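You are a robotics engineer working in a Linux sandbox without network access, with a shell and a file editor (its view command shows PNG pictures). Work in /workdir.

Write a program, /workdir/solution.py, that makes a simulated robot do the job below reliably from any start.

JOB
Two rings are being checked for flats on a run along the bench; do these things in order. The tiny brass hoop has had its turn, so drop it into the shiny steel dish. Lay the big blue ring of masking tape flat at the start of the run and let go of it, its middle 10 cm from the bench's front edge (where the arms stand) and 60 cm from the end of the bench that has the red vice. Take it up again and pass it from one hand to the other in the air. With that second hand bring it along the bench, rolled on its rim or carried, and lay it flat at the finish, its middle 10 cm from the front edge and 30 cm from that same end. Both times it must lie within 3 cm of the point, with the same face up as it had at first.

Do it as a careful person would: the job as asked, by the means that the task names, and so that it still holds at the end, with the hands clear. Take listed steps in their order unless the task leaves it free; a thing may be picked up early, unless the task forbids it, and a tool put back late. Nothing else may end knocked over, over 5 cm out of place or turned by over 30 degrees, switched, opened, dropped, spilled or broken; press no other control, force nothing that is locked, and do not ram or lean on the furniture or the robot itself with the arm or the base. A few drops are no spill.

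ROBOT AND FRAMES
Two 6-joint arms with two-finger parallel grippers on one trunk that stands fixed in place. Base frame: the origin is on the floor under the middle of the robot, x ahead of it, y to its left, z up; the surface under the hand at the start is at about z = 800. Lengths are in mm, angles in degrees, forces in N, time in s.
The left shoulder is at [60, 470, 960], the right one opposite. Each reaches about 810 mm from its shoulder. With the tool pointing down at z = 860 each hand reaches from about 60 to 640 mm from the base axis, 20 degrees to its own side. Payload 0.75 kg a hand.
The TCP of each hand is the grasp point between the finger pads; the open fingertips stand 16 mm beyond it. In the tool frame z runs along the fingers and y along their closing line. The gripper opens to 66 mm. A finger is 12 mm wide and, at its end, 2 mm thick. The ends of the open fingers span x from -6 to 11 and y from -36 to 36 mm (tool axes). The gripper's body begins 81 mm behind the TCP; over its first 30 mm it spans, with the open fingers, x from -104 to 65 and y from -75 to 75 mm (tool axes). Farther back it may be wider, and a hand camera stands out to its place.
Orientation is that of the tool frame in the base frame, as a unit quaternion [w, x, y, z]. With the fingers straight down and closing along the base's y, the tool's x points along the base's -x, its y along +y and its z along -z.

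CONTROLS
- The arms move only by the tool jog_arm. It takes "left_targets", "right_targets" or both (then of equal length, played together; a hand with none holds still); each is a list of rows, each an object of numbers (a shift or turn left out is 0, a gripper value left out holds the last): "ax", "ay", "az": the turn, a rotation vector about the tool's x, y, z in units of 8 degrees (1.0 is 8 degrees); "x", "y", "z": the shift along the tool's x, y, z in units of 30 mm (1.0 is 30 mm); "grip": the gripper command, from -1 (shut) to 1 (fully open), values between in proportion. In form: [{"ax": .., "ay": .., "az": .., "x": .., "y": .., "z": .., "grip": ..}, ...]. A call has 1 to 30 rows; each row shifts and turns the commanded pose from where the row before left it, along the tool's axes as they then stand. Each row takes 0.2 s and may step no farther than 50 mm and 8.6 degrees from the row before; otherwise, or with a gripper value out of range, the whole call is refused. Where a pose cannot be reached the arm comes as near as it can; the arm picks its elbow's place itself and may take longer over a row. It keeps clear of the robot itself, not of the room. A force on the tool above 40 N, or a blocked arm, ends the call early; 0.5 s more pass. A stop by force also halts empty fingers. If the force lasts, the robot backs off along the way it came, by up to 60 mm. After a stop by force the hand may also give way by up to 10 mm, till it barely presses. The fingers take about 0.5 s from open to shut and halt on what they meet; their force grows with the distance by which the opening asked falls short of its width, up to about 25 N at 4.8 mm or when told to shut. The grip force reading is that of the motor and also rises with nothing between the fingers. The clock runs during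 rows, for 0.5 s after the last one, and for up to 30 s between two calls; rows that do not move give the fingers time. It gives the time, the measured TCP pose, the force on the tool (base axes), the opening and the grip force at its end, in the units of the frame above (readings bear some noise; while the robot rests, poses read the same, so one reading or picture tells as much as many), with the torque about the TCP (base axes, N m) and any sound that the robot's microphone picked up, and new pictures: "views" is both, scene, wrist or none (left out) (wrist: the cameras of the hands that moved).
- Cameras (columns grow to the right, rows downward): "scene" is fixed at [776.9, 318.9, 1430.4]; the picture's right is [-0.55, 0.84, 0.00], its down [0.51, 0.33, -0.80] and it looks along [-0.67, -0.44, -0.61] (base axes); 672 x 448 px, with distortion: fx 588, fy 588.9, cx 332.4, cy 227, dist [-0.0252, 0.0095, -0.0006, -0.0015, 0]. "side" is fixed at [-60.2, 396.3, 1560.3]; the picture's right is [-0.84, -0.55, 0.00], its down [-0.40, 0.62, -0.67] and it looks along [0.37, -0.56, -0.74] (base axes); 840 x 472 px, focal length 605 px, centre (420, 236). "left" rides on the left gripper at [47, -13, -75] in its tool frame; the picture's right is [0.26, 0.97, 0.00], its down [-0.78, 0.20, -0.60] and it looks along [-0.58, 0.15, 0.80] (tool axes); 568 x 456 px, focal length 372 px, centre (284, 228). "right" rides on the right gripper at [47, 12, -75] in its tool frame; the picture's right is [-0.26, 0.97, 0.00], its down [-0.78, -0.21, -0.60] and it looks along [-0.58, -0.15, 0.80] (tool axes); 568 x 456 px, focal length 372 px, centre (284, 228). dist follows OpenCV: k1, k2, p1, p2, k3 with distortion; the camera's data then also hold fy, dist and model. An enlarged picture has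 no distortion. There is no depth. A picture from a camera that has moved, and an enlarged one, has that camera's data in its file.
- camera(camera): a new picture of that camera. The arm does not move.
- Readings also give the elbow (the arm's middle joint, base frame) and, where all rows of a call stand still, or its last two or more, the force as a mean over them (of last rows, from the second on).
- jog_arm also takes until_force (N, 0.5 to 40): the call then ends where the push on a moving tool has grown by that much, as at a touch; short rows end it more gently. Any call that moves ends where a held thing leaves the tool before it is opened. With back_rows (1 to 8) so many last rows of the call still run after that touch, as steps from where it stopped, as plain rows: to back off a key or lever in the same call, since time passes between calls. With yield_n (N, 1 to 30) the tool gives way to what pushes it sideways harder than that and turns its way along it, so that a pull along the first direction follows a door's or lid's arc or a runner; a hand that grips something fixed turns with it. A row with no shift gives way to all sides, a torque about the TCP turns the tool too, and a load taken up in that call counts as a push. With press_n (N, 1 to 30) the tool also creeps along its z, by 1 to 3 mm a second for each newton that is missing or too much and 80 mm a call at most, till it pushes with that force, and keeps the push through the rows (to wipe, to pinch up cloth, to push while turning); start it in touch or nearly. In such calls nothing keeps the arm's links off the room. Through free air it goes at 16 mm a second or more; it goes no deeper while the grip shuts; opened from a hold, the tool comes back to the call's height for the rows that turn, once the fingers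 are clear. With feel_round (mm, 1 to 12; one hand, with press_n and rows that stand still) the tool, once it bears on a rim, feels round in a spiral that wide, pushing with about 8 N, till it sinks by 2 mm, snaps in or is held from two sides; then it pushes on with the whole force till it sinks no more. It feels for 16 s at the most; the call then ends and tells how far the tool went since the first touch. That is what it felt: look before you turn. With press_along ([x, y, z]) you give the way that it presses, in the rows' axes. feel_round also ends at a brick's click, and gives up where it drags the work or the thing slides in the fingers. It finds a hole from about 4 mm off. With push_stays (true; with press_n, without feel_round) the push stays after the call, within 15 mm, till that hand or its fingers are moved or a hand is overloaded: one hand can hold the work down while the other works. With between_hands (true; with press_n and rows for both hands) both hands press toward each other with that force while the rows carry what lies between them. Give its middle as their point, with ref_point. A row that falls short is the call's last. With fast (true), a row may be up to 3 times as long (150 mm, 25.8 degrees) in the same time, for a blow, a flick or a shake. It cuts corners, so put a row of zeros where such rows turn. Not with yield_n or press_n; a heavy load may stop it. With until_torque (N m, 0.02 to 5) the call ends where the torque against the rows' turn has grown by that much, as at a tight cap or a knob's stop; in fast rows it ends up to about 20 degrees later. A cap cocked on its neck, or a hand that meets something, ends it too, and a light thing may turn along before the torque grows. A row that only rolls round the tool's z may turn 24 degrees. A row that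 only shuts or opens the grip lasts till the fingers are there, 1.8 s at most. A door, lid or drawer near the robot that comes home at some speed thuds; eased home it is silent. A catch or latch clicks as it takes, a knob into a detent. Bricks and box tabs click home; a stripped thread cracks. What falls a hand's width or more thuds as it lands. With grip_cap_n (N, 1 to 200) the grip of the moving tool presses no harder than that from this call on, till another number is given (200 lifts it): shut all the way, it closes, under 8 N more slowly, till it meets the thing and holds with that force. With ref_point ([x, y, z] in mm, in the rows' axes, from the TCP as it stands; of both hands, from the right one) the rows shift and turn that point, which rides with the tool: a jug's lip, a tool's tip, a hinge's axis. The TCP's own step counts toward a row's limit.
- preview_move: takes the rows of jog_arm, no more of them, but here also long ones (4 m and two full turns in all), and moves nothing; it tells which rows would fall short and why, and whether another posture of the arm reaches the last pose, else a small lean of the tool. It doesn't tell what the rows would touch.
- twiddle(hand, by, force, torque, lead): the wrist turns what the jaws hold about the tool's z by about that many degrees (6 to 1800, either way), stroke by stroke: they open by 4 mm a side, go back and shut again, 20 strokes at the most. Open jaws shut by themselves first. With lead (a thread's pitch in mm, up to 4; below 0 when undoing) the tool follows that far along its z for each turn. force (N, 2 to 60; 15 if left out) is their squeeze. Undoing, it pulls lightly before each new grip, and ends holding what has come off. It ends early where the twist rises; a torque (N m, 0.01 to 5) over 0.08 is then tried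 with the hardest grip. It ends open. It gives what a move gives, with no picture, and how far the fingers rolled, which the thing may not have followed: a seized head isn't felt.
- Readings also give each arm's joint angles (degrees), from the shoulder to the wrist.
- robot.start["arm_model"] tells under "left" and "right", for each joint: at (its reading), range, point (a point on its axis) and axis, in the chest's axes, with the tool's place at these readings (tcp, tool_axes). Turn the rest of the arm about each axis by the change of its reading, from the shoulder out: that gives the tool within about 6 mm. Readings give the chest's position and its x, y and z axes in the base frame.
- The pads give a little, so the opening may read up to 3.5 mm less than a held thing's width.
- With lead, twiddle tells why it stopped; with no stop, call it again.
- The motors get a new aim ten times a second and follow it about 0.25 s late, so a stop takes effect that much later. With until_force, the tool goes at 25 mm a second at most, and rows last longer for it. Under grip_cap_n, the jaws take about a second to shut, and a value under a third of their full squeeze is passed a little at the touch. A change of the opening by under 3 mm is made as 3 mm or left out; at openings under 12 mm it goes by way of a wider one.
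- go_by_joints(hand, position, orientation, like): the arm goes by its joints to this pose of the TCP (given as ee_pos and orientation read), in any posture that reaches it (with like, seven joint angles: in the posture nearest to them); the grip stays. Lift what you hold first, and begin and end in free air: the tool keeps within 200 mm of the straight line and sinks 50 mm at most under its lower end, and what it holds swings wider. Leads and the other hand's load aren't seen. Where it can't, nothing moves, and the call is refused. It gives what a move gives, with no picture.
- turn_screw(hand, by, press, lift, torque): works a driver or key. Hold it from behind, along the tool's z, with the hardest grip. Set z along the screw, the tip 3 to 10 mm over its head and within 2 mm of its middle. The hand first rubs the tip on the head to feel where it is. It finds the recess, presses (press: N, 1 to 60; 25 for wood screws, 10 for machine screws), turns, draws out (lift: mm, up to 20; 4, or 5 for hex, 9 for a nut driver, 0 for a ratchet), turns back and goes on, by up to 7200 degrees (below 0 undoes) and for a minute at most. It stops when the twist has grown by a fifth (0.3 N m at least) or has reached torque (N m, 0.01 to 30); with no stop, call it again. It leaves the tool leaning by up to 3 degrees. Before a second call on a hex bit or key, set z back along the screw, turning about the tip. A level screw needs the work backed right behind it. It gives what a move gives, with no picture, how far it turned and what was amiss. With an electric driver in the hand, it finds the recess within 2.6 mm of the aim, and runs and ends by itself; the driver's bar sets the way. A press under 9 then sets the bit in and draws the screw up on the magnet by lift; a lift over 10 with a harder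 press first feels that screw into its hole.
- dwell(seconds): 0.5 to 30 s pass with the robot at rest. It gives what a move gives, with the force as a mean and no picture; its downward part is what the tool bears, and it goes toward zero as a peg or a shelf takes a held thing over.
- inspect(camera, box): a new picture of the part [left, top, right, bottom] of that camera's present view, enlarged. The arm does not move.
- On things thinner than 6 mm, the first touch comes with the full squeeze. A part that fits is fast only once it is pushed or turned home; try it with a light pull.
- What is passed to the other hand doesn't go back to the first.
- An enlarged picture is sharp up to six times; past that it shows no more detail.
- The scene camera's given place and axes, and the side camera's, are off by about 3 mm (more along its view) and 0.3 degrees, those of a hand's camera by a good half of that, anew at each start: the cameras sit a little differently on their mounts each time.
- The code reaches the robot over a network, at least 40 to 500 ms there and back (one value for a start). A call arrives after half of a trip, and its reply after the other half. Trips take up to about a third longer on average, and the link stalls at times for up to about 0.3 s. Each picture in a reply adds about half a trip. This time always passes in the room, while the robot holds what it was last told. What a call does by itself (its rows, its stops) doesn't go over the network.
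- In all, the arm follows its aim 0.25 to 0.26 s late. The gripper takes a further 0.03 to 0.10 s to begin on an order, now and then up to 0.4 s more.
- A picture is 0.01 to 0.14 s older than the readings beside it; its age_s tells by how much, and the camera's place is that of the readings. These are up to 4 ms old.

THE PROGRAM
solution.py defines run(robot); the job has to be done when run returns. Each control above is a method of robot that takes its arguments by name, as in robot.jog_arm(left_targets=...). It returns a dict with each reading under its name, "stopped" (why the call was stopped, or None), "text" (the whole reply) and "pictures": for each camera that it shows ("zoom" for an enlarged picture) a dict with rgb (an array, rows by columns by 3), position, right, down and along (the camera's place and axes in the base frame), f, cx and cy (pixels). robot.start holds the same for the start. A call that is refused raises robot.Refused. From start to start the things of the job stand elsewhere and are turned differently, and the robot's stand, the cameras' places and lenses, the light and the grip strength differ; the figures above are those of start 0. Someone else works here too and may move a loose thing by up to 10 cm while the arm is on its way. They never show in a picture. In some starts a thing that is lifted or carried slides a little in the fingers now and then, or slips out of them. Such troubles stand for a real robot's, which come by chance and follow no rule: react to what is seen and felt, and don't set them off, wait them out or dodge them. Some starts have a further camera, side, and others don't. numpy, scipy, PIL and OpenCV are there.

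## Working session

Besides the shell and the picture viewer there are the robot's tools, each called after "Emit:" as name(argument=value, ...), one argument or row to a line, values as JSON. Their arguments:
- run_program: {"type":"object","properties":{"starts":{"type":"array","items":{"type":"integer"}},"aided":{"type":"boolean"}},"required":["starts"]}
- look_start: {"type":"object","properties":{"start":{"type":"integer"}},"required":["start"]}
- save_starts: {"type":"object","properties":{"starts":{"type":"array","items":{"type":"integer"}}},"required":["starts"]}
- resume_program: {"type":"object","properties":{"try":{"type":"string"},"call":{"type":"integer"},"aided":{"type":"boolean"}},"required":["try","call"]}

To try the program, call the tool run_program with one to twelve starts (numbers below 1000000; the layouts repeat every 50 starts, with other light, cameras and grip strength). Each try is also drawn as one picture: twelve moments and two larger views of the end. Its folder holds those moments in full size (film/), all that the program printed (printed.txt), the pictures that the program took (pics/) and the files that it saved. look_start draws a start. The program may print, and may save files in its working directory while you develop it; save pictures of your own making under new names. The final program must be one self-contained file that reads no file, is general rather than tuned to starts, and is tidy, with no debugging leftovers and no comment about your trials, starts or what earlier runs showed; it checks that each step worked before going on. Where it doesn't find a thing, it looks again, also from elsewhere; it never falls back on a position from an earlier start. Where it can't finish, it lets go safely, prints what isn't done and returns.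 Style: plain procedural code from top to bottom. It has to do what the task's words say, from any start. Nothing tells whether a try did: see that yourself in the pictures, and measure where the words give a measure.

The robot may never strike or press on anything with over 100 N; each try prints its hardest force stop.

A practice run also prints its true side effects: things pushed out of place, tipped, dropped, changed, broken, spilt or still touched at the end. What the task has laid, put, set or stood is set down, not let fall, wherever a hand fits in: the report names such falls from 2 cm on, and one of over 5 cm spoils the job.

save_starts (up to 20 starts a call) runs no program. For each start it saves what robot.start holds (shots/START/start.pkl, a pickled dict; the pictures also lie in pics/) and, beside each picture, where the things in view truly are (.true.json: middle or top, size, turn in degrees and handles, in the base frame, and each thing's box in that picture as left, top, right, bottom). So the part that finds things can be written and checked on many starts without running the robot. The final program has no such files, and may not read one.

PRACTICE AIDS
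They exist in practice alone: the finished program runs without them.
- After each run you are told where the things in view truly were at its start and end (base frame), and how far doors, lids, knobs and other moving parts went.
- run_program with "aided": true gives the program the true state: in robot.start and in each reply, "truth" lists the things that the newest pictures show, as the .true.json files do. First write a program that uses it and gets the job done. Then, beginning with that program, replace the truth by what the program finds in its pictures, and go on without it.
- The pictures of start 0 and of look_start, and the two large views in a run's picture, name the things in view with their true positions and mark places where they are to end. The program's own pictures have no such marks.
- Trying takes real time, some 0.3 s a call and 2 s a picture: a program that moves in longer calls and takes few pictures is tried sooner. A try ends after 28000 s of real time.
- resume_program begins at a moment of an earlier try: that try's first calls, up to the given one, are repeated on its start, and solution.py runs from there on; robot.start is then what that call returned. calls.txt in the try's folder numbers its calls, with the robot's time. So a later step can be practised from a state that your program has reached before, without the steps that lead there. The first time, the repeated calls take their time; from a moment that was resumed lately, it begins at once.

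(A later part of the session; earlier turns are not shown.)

```bash
cd /workdir && mkdir -p src && cat > src/10_head.py <<'E'
"""Drop the brass hoop into the steel dish, then take the roll of tape along its run.

Lengths are in mm and angles in degrees, in the robot's base frame.  A pose is a pair
(point, rotation matrix); poses of a hand are those of the true hand, not of its reading.
"""
from types import SimpleNamespace

import cv2
import numpy as np
from scipy.optimize import least_squares

BENCH_Z = 800.0
UP = np.array([0.0, 0.0, 1.0])
DOWN = np.diag([-1.0, 1.0, -1.0])
JOINTS = [0, 1, 3, 4, 5, 6]
SIDES = {"left": 1, "right": -1}

# The job.
FROM_FRONT, START_FROM_END, FINISH_FROM_END = 100.0, 600.0, 300.0

# The things.
ROLL_OUTER, ROLL_BLUE, ROLL_INNER, ROLL_HEIGHT = 56.0, 41.0, 38.0, 25.0
DISH_RADIUS, DISH_HEIGHT = 51.0, 29.0
HOOP_RADIUS, HOOP_HEIGHT = 6.0, 2.0

# The part of the bench's plane that is mapped, at 1 mm a pixel.
MAP_X, MAP_Y = np.arange(150.0, 700.0), np.arange(-480.0, 520.0)


class Failed(Exception):
    """A step of the job could not be done."""


# ---------------------------------------------------------------- geometry

def turn(vector):
    """The rotation matrix of a rotation vector."""
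    return cv2.Rodrigues(np.radians(np.asarray(vector, float)))[0]


def turn_of(matrix):
    """The rotation vector of a rotation matrix."""
    return np.degrees(cv2.Rodrigues(np.ascontiguousarray(matrix))[0].ravel())


def length(vector):
    return np.linalg.norm(vector, axis=-1)


def unit(vector):
    return vector / np.maximum(length(vector), 1e-9)[..., None]


def level(angle):
    """Level unit vectors at these angles from the base's x."""
    angle = np.radians(angle)
    return np.stack([np.cos(angle), np.sin(angle), 0 * angle], -1)


def above(point, height):
    """The point at this height over the bench."""
    return np.array([point[0], point[1], BENCH_Z + height])


def tipped(axis):
    """The smallest rotation that takes the upright to this axis."""
    normal = np.cross(UP, axis)
    return turn(unit(normal) * np.degrees(np.arctan2(length(normal), axis[2])))


def facing(heading, lean=0.0):
    """A hand that points down, looks along the heading and leans its body that way."""
    return turn(UP * heading) @ DOWN @ turn([0, lean, 0])


def heading_of(arm, rotation):
    """The heading of a hand, wound into the range that this arm's wrist allows."""
    upright = tipped(-rotation[:, 2]).T @ rotation
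    middle = -40 * arm.sign
    return (np.degrees(np.arctan2(-upright[1, 0], -upright[0, 0])) - middle + 180) % 360 - 180 + middle

E
cat > src/20_arms.py <<'E'

# ---------------------------------------------------------------- the arms

def make_arm(start, name):
    model = start["arm_model"][name]
    chest, axes = np.array(start["chest position"]), np.array(start["chest axes"])
    left, _, right = np.linalg.svd(np.array(model["tool_axes"]) @ axes)
    arm = SimpleNamespace(
        name=name, sign=SIDES[name],
        zero=np.array(model["at"])[JOINTS],
        limits=np.array(model["range"])[JOINTS],
        points=np.array(model["point"])[JOINTS] @ axes + chest,
        axes=unit(np.array(model["axis"])[JOINTS] @ axes),
        tcp=np.array(model["tcp"]) @ axes + chest,
        tool=(left @ right).T,
        # How far the command has to lead each joint, going down and going up.
        lead=np.array([[-0.2, -1.2, -0.7, -0.2, -0.3, -0.2], [0.2, 0.8, 0.4, 0.2, 0.2, 0.2]]),
        # Errors of the readings: six joints, the arm's foot, the camera on its mount.
        error=np.zeros(12),
        # Where the camera sees the fingertips, from where they should be.
        tips=np.zeros(3))
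    arm.joints = arm.zero
    arm.aim = chain(arm, arm.zero)[:2]
    return arm


def chain(arm, joints):
    """The tool's pose at these joint angles, and its Jacobian."""
    rotation, shift = np.eye(3), np.zeros(3)
    points, axes = np.empty((6, 3)), np.empty((6, 3))
    for k in range(6):
        points[k], axes[k] = rotation @ arm.points[k] + shift, rotation @ arm.axes[k]
        rotation = rotation @ turn(arm.axes[k] * (joints[k] - arm.zero[k]))
        shift = points[k] - rotation @ arm.points[k]
    tcp = rotation @ arm.tcp + shift
    return tcp, rotation @ arm.tool, np.hstack([np.radians(np.cross(axes, tcp - points)), axes]).T


def solve(arm, point, rotation, joints):
    """The joint angles of a pose of the chain, sought from the given ones, or None."""
    for _ in range(30):
        tcp, tool, jacobian = chain(arm, joints)
        miss = np.r_[point - tcp, turn_of(rotation @ tool.T)]
        if np.abs(miss).max() < 0.02:
            return joints
        step = np.linalg.solve(jacobian.T @ jacobian + 1e-4 * np.eye(6), jacobian.T @ miss)
        joints = joints + step * min(1.0, 20.0 / np.abs(step).max())
    return None


def hand_pose(arm):
    """Where the hand truly is."""
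    tcp, tool, _ = chain(arm, arm.joints + arm.error[:6])
    return tcp + arm.error[6:9] + tool @ (arm.error[9:] + arm.tips), tool


def readings_for(arm, point, rotation, near):
    """The joint readings at which the hand truly has this pose, or None."""
    tcp = point - arm.error[6:9] - rotation @ (arm.error[9:] + arm.tips)
    joints = solve(arm, tcp, rotation, near + arm.error[:6])
    return None if joints is None else joints - arm.error[:6]


def take_readings(job, reply):
    job.reply = reply
    for arm in job.arms.values():
        w, *vector = reply[arm.name + "_orientation"]
        rotation = turn(unit(np.array(vector)) * 2 * np.degrees(np.arctan2(length(vector), w)))
        joints = np.array(reply[arm.name + "_joint angles"])[JOINTS]
        finer = solve(arm, np.array(reply[arm.name + "_ee_pos"]), rotation, joints)
        arm.joints = finer if finer is not None and np.abs(finer - joints).max() < 0.6 else joints
        arm.opening = reply[arm.name + "_opening"]


def jog(job, arm, rows, **options):
    """Play rows on one arm; False if the robot ended them early."""
    for first in range(0, len(rows), 30):
        reply = job.robot.jog_arm(**{arm.name + "_targets": rows[first:first + 30]}, **options)
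        take_readings(job, reply)
        if reply["stopped"] or "out of reach" in reply["text"]:
            arm.aim = chain(arm, arm.joints)[:2]
            return False
    return True


def joint_path(arm, point, rotation, pace):
    """Joint readings, one a row, along a straight and eased way to the pose, or None."""
    here, now = hand_pose(arm)
    tilts = [turn_of(tipped(-matrix[:, 2])) for matrix in (now, rotation)]
    headings = [heading_of(arm, matrix) for matrix in (now, rotation)]
    swing = np.hypot(length(tilts[1] - tilts[0]), headings[1] - headings[0])
    count = int(np.pi / 2 * max(length(point - here), 4.0 * swing) / pace) + 2
    path = [arm.joints]
    for part in (1 - np.cos(np.pi * np.arange(1, count + 1) / count)) / 2:
        between = turn(tilts[0] + part * (tilts[1] - tilts[0])) @ facing(np.interp(part, [0, 1], headings))
        path.append(readings_for(arm, here + part * (point - here), between, path[-1]))
        if path[-1] is None:
            return None
    return np.array(path)


def move(job, arm, point, rotation, pace=24.0, free=True):
    """Move the hand straight to a pose, leading each joint by its friction.

    In free air, what a joint still lacks at the end is added to its lead.
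    """
    path = joint_path(arm, point, rotation, pace)
    if path is None:
        raise Failed(f"the {arm.name} hand cannot reach {np.round(point)}")
    rows = []
    for before, joints in zip(path, path[1:]):
        rising = np.clip(0.5 + (joints - before) / (0.2 / len(path)), 0, 1)
        aim = chain(arm, joints + (1 - rising) * arm.lead[0] + rising * arm.lead[1])[:2]
        shift = arm.aim[1].T @ (aim[0] - arm.aim[0]) / 30
        swing = turn_of(arm.aim[1].T @ aim[1]) / 8
        parts = int(max(length(shift) / 1.5, length(swing))) + 1
        for k in range(parts):
            step = np.r_[turn(swing * 8 * k / parts).T @ shift, swing] / parts
            rows.append(dict(zip(("x", "y", "z", "ax", "ay", "az"), step.tolist())))
        arm.aim = aim
    done = jog(job, arm, rows + [{}, {}])
    if done and free:
        lacking = np.clip(path[-1] - arm.joints, -1.0, 1.0)
        arm.lead = np.clip(arm.lead + lacking * np.clip([1.5 - 1.5 * rising, 1.5 * rising], 0, 1), -3.5, 3.5)
        arm.lead = np.sort(arm.lead, axis=0)
    return done


def settle(job, arm, point, rotation, within=1.2, pace=24.0):
    """Move to a pose and correct until the hand is there; False if a move was stopped."""
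    for _ in range(6):
        if not move(job, arm, point, rotation, pace):
            return False
        here, now = hand_pose(arm)
        if length(point - here) < within and length(turn_of(rotation @ now.T)) < 0.6 * within:
            break
    return True


def set_opening(job, arm, opening, force=200.0):
    """Open the fingers to this width; at 0 they shut, with this force at the most."""
    jog(job, arm, [{"grip": opening / 33.0 - 1}, {}, {}, {}], grip_cap_n=force)


def park(job, arm):
    """Raise the hand and take it to its own side."""
    here, now = hand_pose(arm)
    if here[2] < BENCH_Z + 110:
        back = unit((arm.points[1] - here) * [1, 1, 0])
        move(job, arm, above(here + 20 * back, 120), now)
    move(job, arm, np.array([300.0, 320.0 * arm.sign, BENCH_Z + 230]), facing(-30 * arm.sign))

E
cat > dev/wrap.py <<'E'

# ---- development harness (not part of the final program)
import pickle as _pickle, time as _time, traceback as _tb
_run = run
class _Log:
    def __init__(s, robot):
        s._r = robot; s.start = robot.start; s.Refused = robot.Refused; s.log = [('start', {}, robot.start)]
    def __getattr__(s, name):
        def call(**kw):
            r = getattr(s._r, name)(**kw); s.log.append((name, kw, r))
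            extra = [l for l in r['text'].split('\n') if not l.startswith(('left_', 'right_', 'chest', 'clock', 'left joints', 'right joints', 'taken')) and 'times; it has' not in l]
            if extra or r['stopped']: print('  [call %d]' % (len(s.log) - 1), r['stopped'], extra)
            return r
        return call
def run(robot):
    np.set_printoptions(precision=1, suppress=True, linewidth=200)
    w = _Log(robot); t = _time.process_time()
    try:
        _run(w)
    finally:
        import cv2 as _cv
        for n, k, r in w.log:
            for p in (r.get('pictures') or {}).values(): p.pop('rgb', None)
        _pickle.dump(w.log, open('log.pkl', 'wb'))
        print('cpu %.0f s' % (_time.process_time() - t) + '\n' * 3 + ' ' * 1500 + '.')
E
cat > dev/e3.py <<'E'
def run(robot):
    job = SimpleNamespace(robot=robot, arms={n: make_arm(robot.start, n) for n in SIDES})
    take_readings(job, robot.start)
    for cam in ('scene', 'side'):
        if cam not in robot.start['pictures']: continue
        p = robot.start['pictures'][cam]; H, W = p['rgb'].shape[:2]
        X = np.array([[x, y, 800] for x in range(190, 580, 20) for y in range(-380, 400, 20)], float)
        c = (X - p['position']) @ np.array([p['right'], p['down'], p['along']]).T
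        uv = c[:, :2] / c[:, 2:] * p['f'] + [p['cx'], p['cy']]
        for i in range(3):
            for j in range(3):
                box = np.array([i * 0.32 * W, j * 0.32 * H, (i * 0.32 + 0.36) * W, (j * 0.32 + 0.36) * H])
                if ((uv > box[:2]) & (uv < box[2:])).all(1).sum() > 15:
                    robot.inspect(camera=cam, box=[int(b) for b in box])
    for a in job.arms.values(): park(job, a)
    for a in job.arms.values():
        s = a.sign
        views = [(270, 170, 200, -35, 0), (300, 60, 140, 0, 15), (310, 130, 160, 90, 35), (300, 100, 120, -50, 0)]
        if s > 0: views += [(330, 360, 180, 90, 10)]
        for x, y, z, h, l in views:
            P = np.array([x, y * s, 800. + z]); R = facing(h * s, l)
            move(job, a, P, R)
            e = [hand_pose(a)[0] - P]
            if z == 120:
                for k in range(4):
                    move(job, a, P, R); e.append(hand_pose(a)[0] - P)
            print(a.name, *e, turn_of(hand_pose(a)[1] @ R.T), a.lead.ravel())
            robot.camera(camera=a.name)
        park(job, a)
E
cat src/10_head.py src/20_arms.py dev/e3.py dev/wrap.py > solution.py
```

```text
(no output)
```

Emit:
run_program(
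  starts=[5],
)

```text
start 5: the program ran to its end; ended at 99 s after 44 calls; force stops 0; side effects: none; picture: runs/004_start5/film.png
truly, at the start (base frame, mm): mast hoop middle [212.0, -6.0, 801.0], turned 80.0 degrees; parts dish top [415.0, 8.0, 810.0], turned -57.0 degrees; masking tape middle [393.0, -159.0, 812.0], turned 86.0 degrees; bench front strip top [320.0, -500.0, 800.0], turned -90.0 degrees; steel parts dish middle [415.0, 8.0, 815.0], turned -57.0 degrees; vice knob middle [496.0, 290.0, 830.0], turned to 0.0 degrees (shut 0.0, open 2160.0); vice jaw middle [563.0, 290.0, 844.0], slid to 0.0 (shut 0.0, open 18.0); marker cap middle [555.0, -274.0, 807.0], turned 156.0 degrees; steel rule middle [561.0, -280.0, 803.0], turned 151.0 degrees; glue tube cap middle [536.0, -329.0, 810.0], turned -141.0 degrees; pin vice middle [521.0, -359.0, 810.0], turned -22.0 degrees; pencil middle [625.0, -50.0, 804.0], turned -86.0 degrees; glue tube middle [548.0, -344.0, 807.0], turned -141.0 degrees; flat marker middle [607.0, -297.0, 807.0], turned 156.0 degrees; lime strip middle [606.0, -318.0, 804.0], turned 151.0 degrees; paper scrap middle [595.0, -352.0, 804.0], its own corners [[570.0, -340.0, 803.0], [574.0, -387.0, 803.0], [634.0, -362.0, 804.0], [614.0, -331.0, 806.0]], 100% lying open
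truly, at the end (base frame, mm): mast hoop middle [212.0, -6.0, 801.0], turned 80.0 degrees; parts dish top [415.0, 8.0, 810.0], turned -57.0 degrees; masking tape middle [393.0, -159.0, 812.0], turned 86.0 degrees; bench front strip top [320.0, -500.0, 800.0], turned -90.0 degrees; vice knob middle [496.0, 290.0, 830.0], turned to 0.0 degrees (shut 0.0, open 2160.0); pin vice middle [521.0, -359.0, 810.0], turned -22.0 degrees; glue tube cap middle [536.0, -329.0, 810.0], turned -141.0 degrees; glue tube middle [548.0, -344.0, 807.0], turned -141.0 degrees; marker cap middle [555.0, -274.0, 807.0], turned 156.0 degrees; steel rule middle [561.0, -280.0, 803.0], turned 151.0 degrees; black bottle cap middle [589.0, -375.0, 807.0], turned -90.0 degrees; nail file middle [582.0, -401.0, 805.0], turned -12.0 degrees; paper scrap middle [595.0, -352.0, 804.0], its own corners [[570.0, -340.0, 803.0], [574.0, -387.0, 803.0], [634.0, -362.0, 804.0], [614.0, -331.0, 806.0]], 100% lying open; lime strip middle [606.0, -318.0, 804.0], turned 151.0 degrees; walnut batten middle [541.0, -513.0, 804.0], turned -129.0 degrees; flat marker middle [607.0, -297.0, 807.0], turned 156.0 degrees
truly, parts that move: vice knob turns from 0 (shut) to 2160 (open) degrees: 0 at the start, 0 to 0 on the way, 0 at the end; vice jaw slides from 0 (shut) to 18 (open) mm: 0 at the start, 0 to 0 on the way, 0 at the end
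.6 -0.2 -0.1  0.1  0.2  1.  -0.2 -0.2  0.4  0.2]
left [-0.9 -0.1 -1.7] [ 0.4 -0.2 -0.4] [-0.1 -0.2 -0.6 -0.2 -0.1  0.1  0.1  0.8 -0.2  0.2  0.3  0.3]
left [ 0.6 -2.  -1. ] [-0.1  0.5 -0.1] [-0.1 -0.8 -0.6 -0.2 -0.4  0.1  0.1  0.8  0.2 -0.1  0.3  0.3]
left [1.5 0.  1.7] [-0.  -0.6  0. ] [-1.3  0.9 -1.4] [ 0.2 -0.3 -0.2] [ 0.4  0.  -0.2] [-0.1  0.2 -0.2] [-0.1 -1.  -0.4 -0.3 -0.3 -0.   0.2  0.8  0.2  0.2  0.1  0.1]
left [-0.1 -0.7  1.8] [-0.9 -0.3 -0.2] [ 0.2 -0.6 -0.4 -0.7 -0.3 -0.   0.3  0.8  0.1 -0.3  0.3  1. ]
right [0.9 0.4 1.1] [-0.1 -0.5  0. ] [ 0.1 -0.7 -0.5 -0.2 -0.1 -0.   0.2  0.8  0.2  0.   0.2  0.2]
right [ 0.2  0.6 -1.7] [-0.2 -0.4  0.4] [-0.1 -0.7 -0.5 -0.2 -0.1 -0.   0.2  0.6  0.2  0.5  0.4  0.3]
right [ 0.2  0.3 -2.5] [-0.   0.6 -0.1] [ 0.1 -1.2 -0.5 -0.2 -0.3 -0.   0.2  0.6  0.3 -0.   0.4  0.5]
right [0.9 0.3 0.5] [ 0.9  0.7 -0.2] [-0.3  0.7 -0.7] [-0.6 -0.8 -1.4] [ 0.2  0.1 -0.1] [ 0.  -0.1 -0.5] [-0.  -1.6 -0.  -0.1 -0.4 -0.   0.1  0.4  0.6  0.2  0.  -0. ]
cpu 1 s


                                                                                                                                                                                                                                                                                                                                                                                                                                                                                                                                                                                                                                                                                                                                                                                                                                                                                                                                                                                                                                                                                                                                                                                                                                                                                                                                                                                                                                                          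                                                                                                  .
```

```bash
cd /workdir; d=$(ls -d runs/* | tail -1); echo $d; cat $d/printed.txt | cut -c1-250; ls $d/pics | grep png | tr '\n' ' '; du -sh $d; df -h . | tail -1
```

```text
runs/004_start5
left [ 0.7 -0.6  1.5] [-0.2 -0.5 -0. ] [ 0.2 -0.2 -0.6 -0.2 -0.1  0.1  0.2  1.  -0.2 -0.2  0.4  0.2]
left [-0.9 -0.1 -1.7] [ 0.4 -0.2 -0.4] [-0.1 -0.2 -0.6 -0.2 -0.1  0.1  0.1  0.8 -0.2  0.2  0.3  0.3]
left [ 0.6 -2.  -1. ] [-0.1  0.5 -0.1] [-0.1 -0.8 -0.6 -0.2 -0.4  0.1  0.1  0.8  0.2 -0.1  0.3  0.3]
left [1.5 0.  1.7] [-0.  -0.6  0. ] [-1.3  0.9 -1.4] [ 0.2 -0.3 -0.2] [ 0.4  0.  -0.2] [-0.1  0.2 -0.2] [-0.1 -1.  -0.4 -0.3 -0.3 -0.   0.2  0.8  0.2  0.2  0.1  0.1]
left [-0.1 -0.7  1.8] [-0.9 -0.3 -0.2] [ 0.2 -0.6 -0.4 -0.7 -0.3 -0.   0.3  0.8  0.1 -0.3  0.3  1. ]
right [0.9 0.4 1.1] [-0.1 -0.5  0. ] [ 0.1 -0.7 -0.5 -0.2 -0.1 -0.   0.2  0.8  0.2  0.   0.2  0.2]
right [ 0.2  0.6 -1.7] [-0.2 -0.4  0.4] [-0.1 -0.7 -0.5 -0.2 -0.1 -0.   0.2  0.6  0.2  0.5  0.4  0.3]
right [ 0.2  0.3 -2.5] [-0.   0.6 -0.1] [ 0.1 -1.2 -0.5 -0.2 -0.3 -0.   0.2  0.6  0.3 -0.   0.4  0.5]
right [0.9 0.3 0.5] [ 0.9  0.7 -0.2] [-0.3  0.7 -0.7] [-0.6 -0.8 -1.4] [ 0.2  0.1 -0.1] [ 0.  -0.1 -0.5] [-0.  -1.6 -0.  -0.1 -0.4 -0.   0.1  0.4  0.6  0.2  0.  -0. ]
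cpu 1 s


                                                                                                                                                                                                                                                          
000_left.png 000_right.png 000_scene.png 000_side.png 001_zoom.png 002_zoom.png 003_zoom.png 004_zoom.png 005_zoom.png 006_zoom.png 007_zoom.png 008_zoom.png 009_zoom.png 010_zoom.png 016_left.png 018_left.png 021_left.png 030_left.png 034_left.png 040_right.png 042_right.png 045_right.png 054_right.png 14M	runs/004_start5
/dev/vda        252G  1.7G   80G   3% /
```

```bash
cd /workdir && sed -i "s/ + '\\\\n' \* 3 + ' ' \* 1500 + '.')/)/" dev/wrap.py && tail -2 dev/wrap.py && sed -i "s/^            print(a.name.*$//; s/for k in range(4):/for k in range(0):/" dev/e3.py && cat src/10_head.py src/20_arms.py dev/e3.py dev/wrap.py > solution.py
```

```text
        _pickle.dump(w.log, open('log.pkl', 'wb'))
        print('cpu %.0f s' % (_time.process_time() - t))
```

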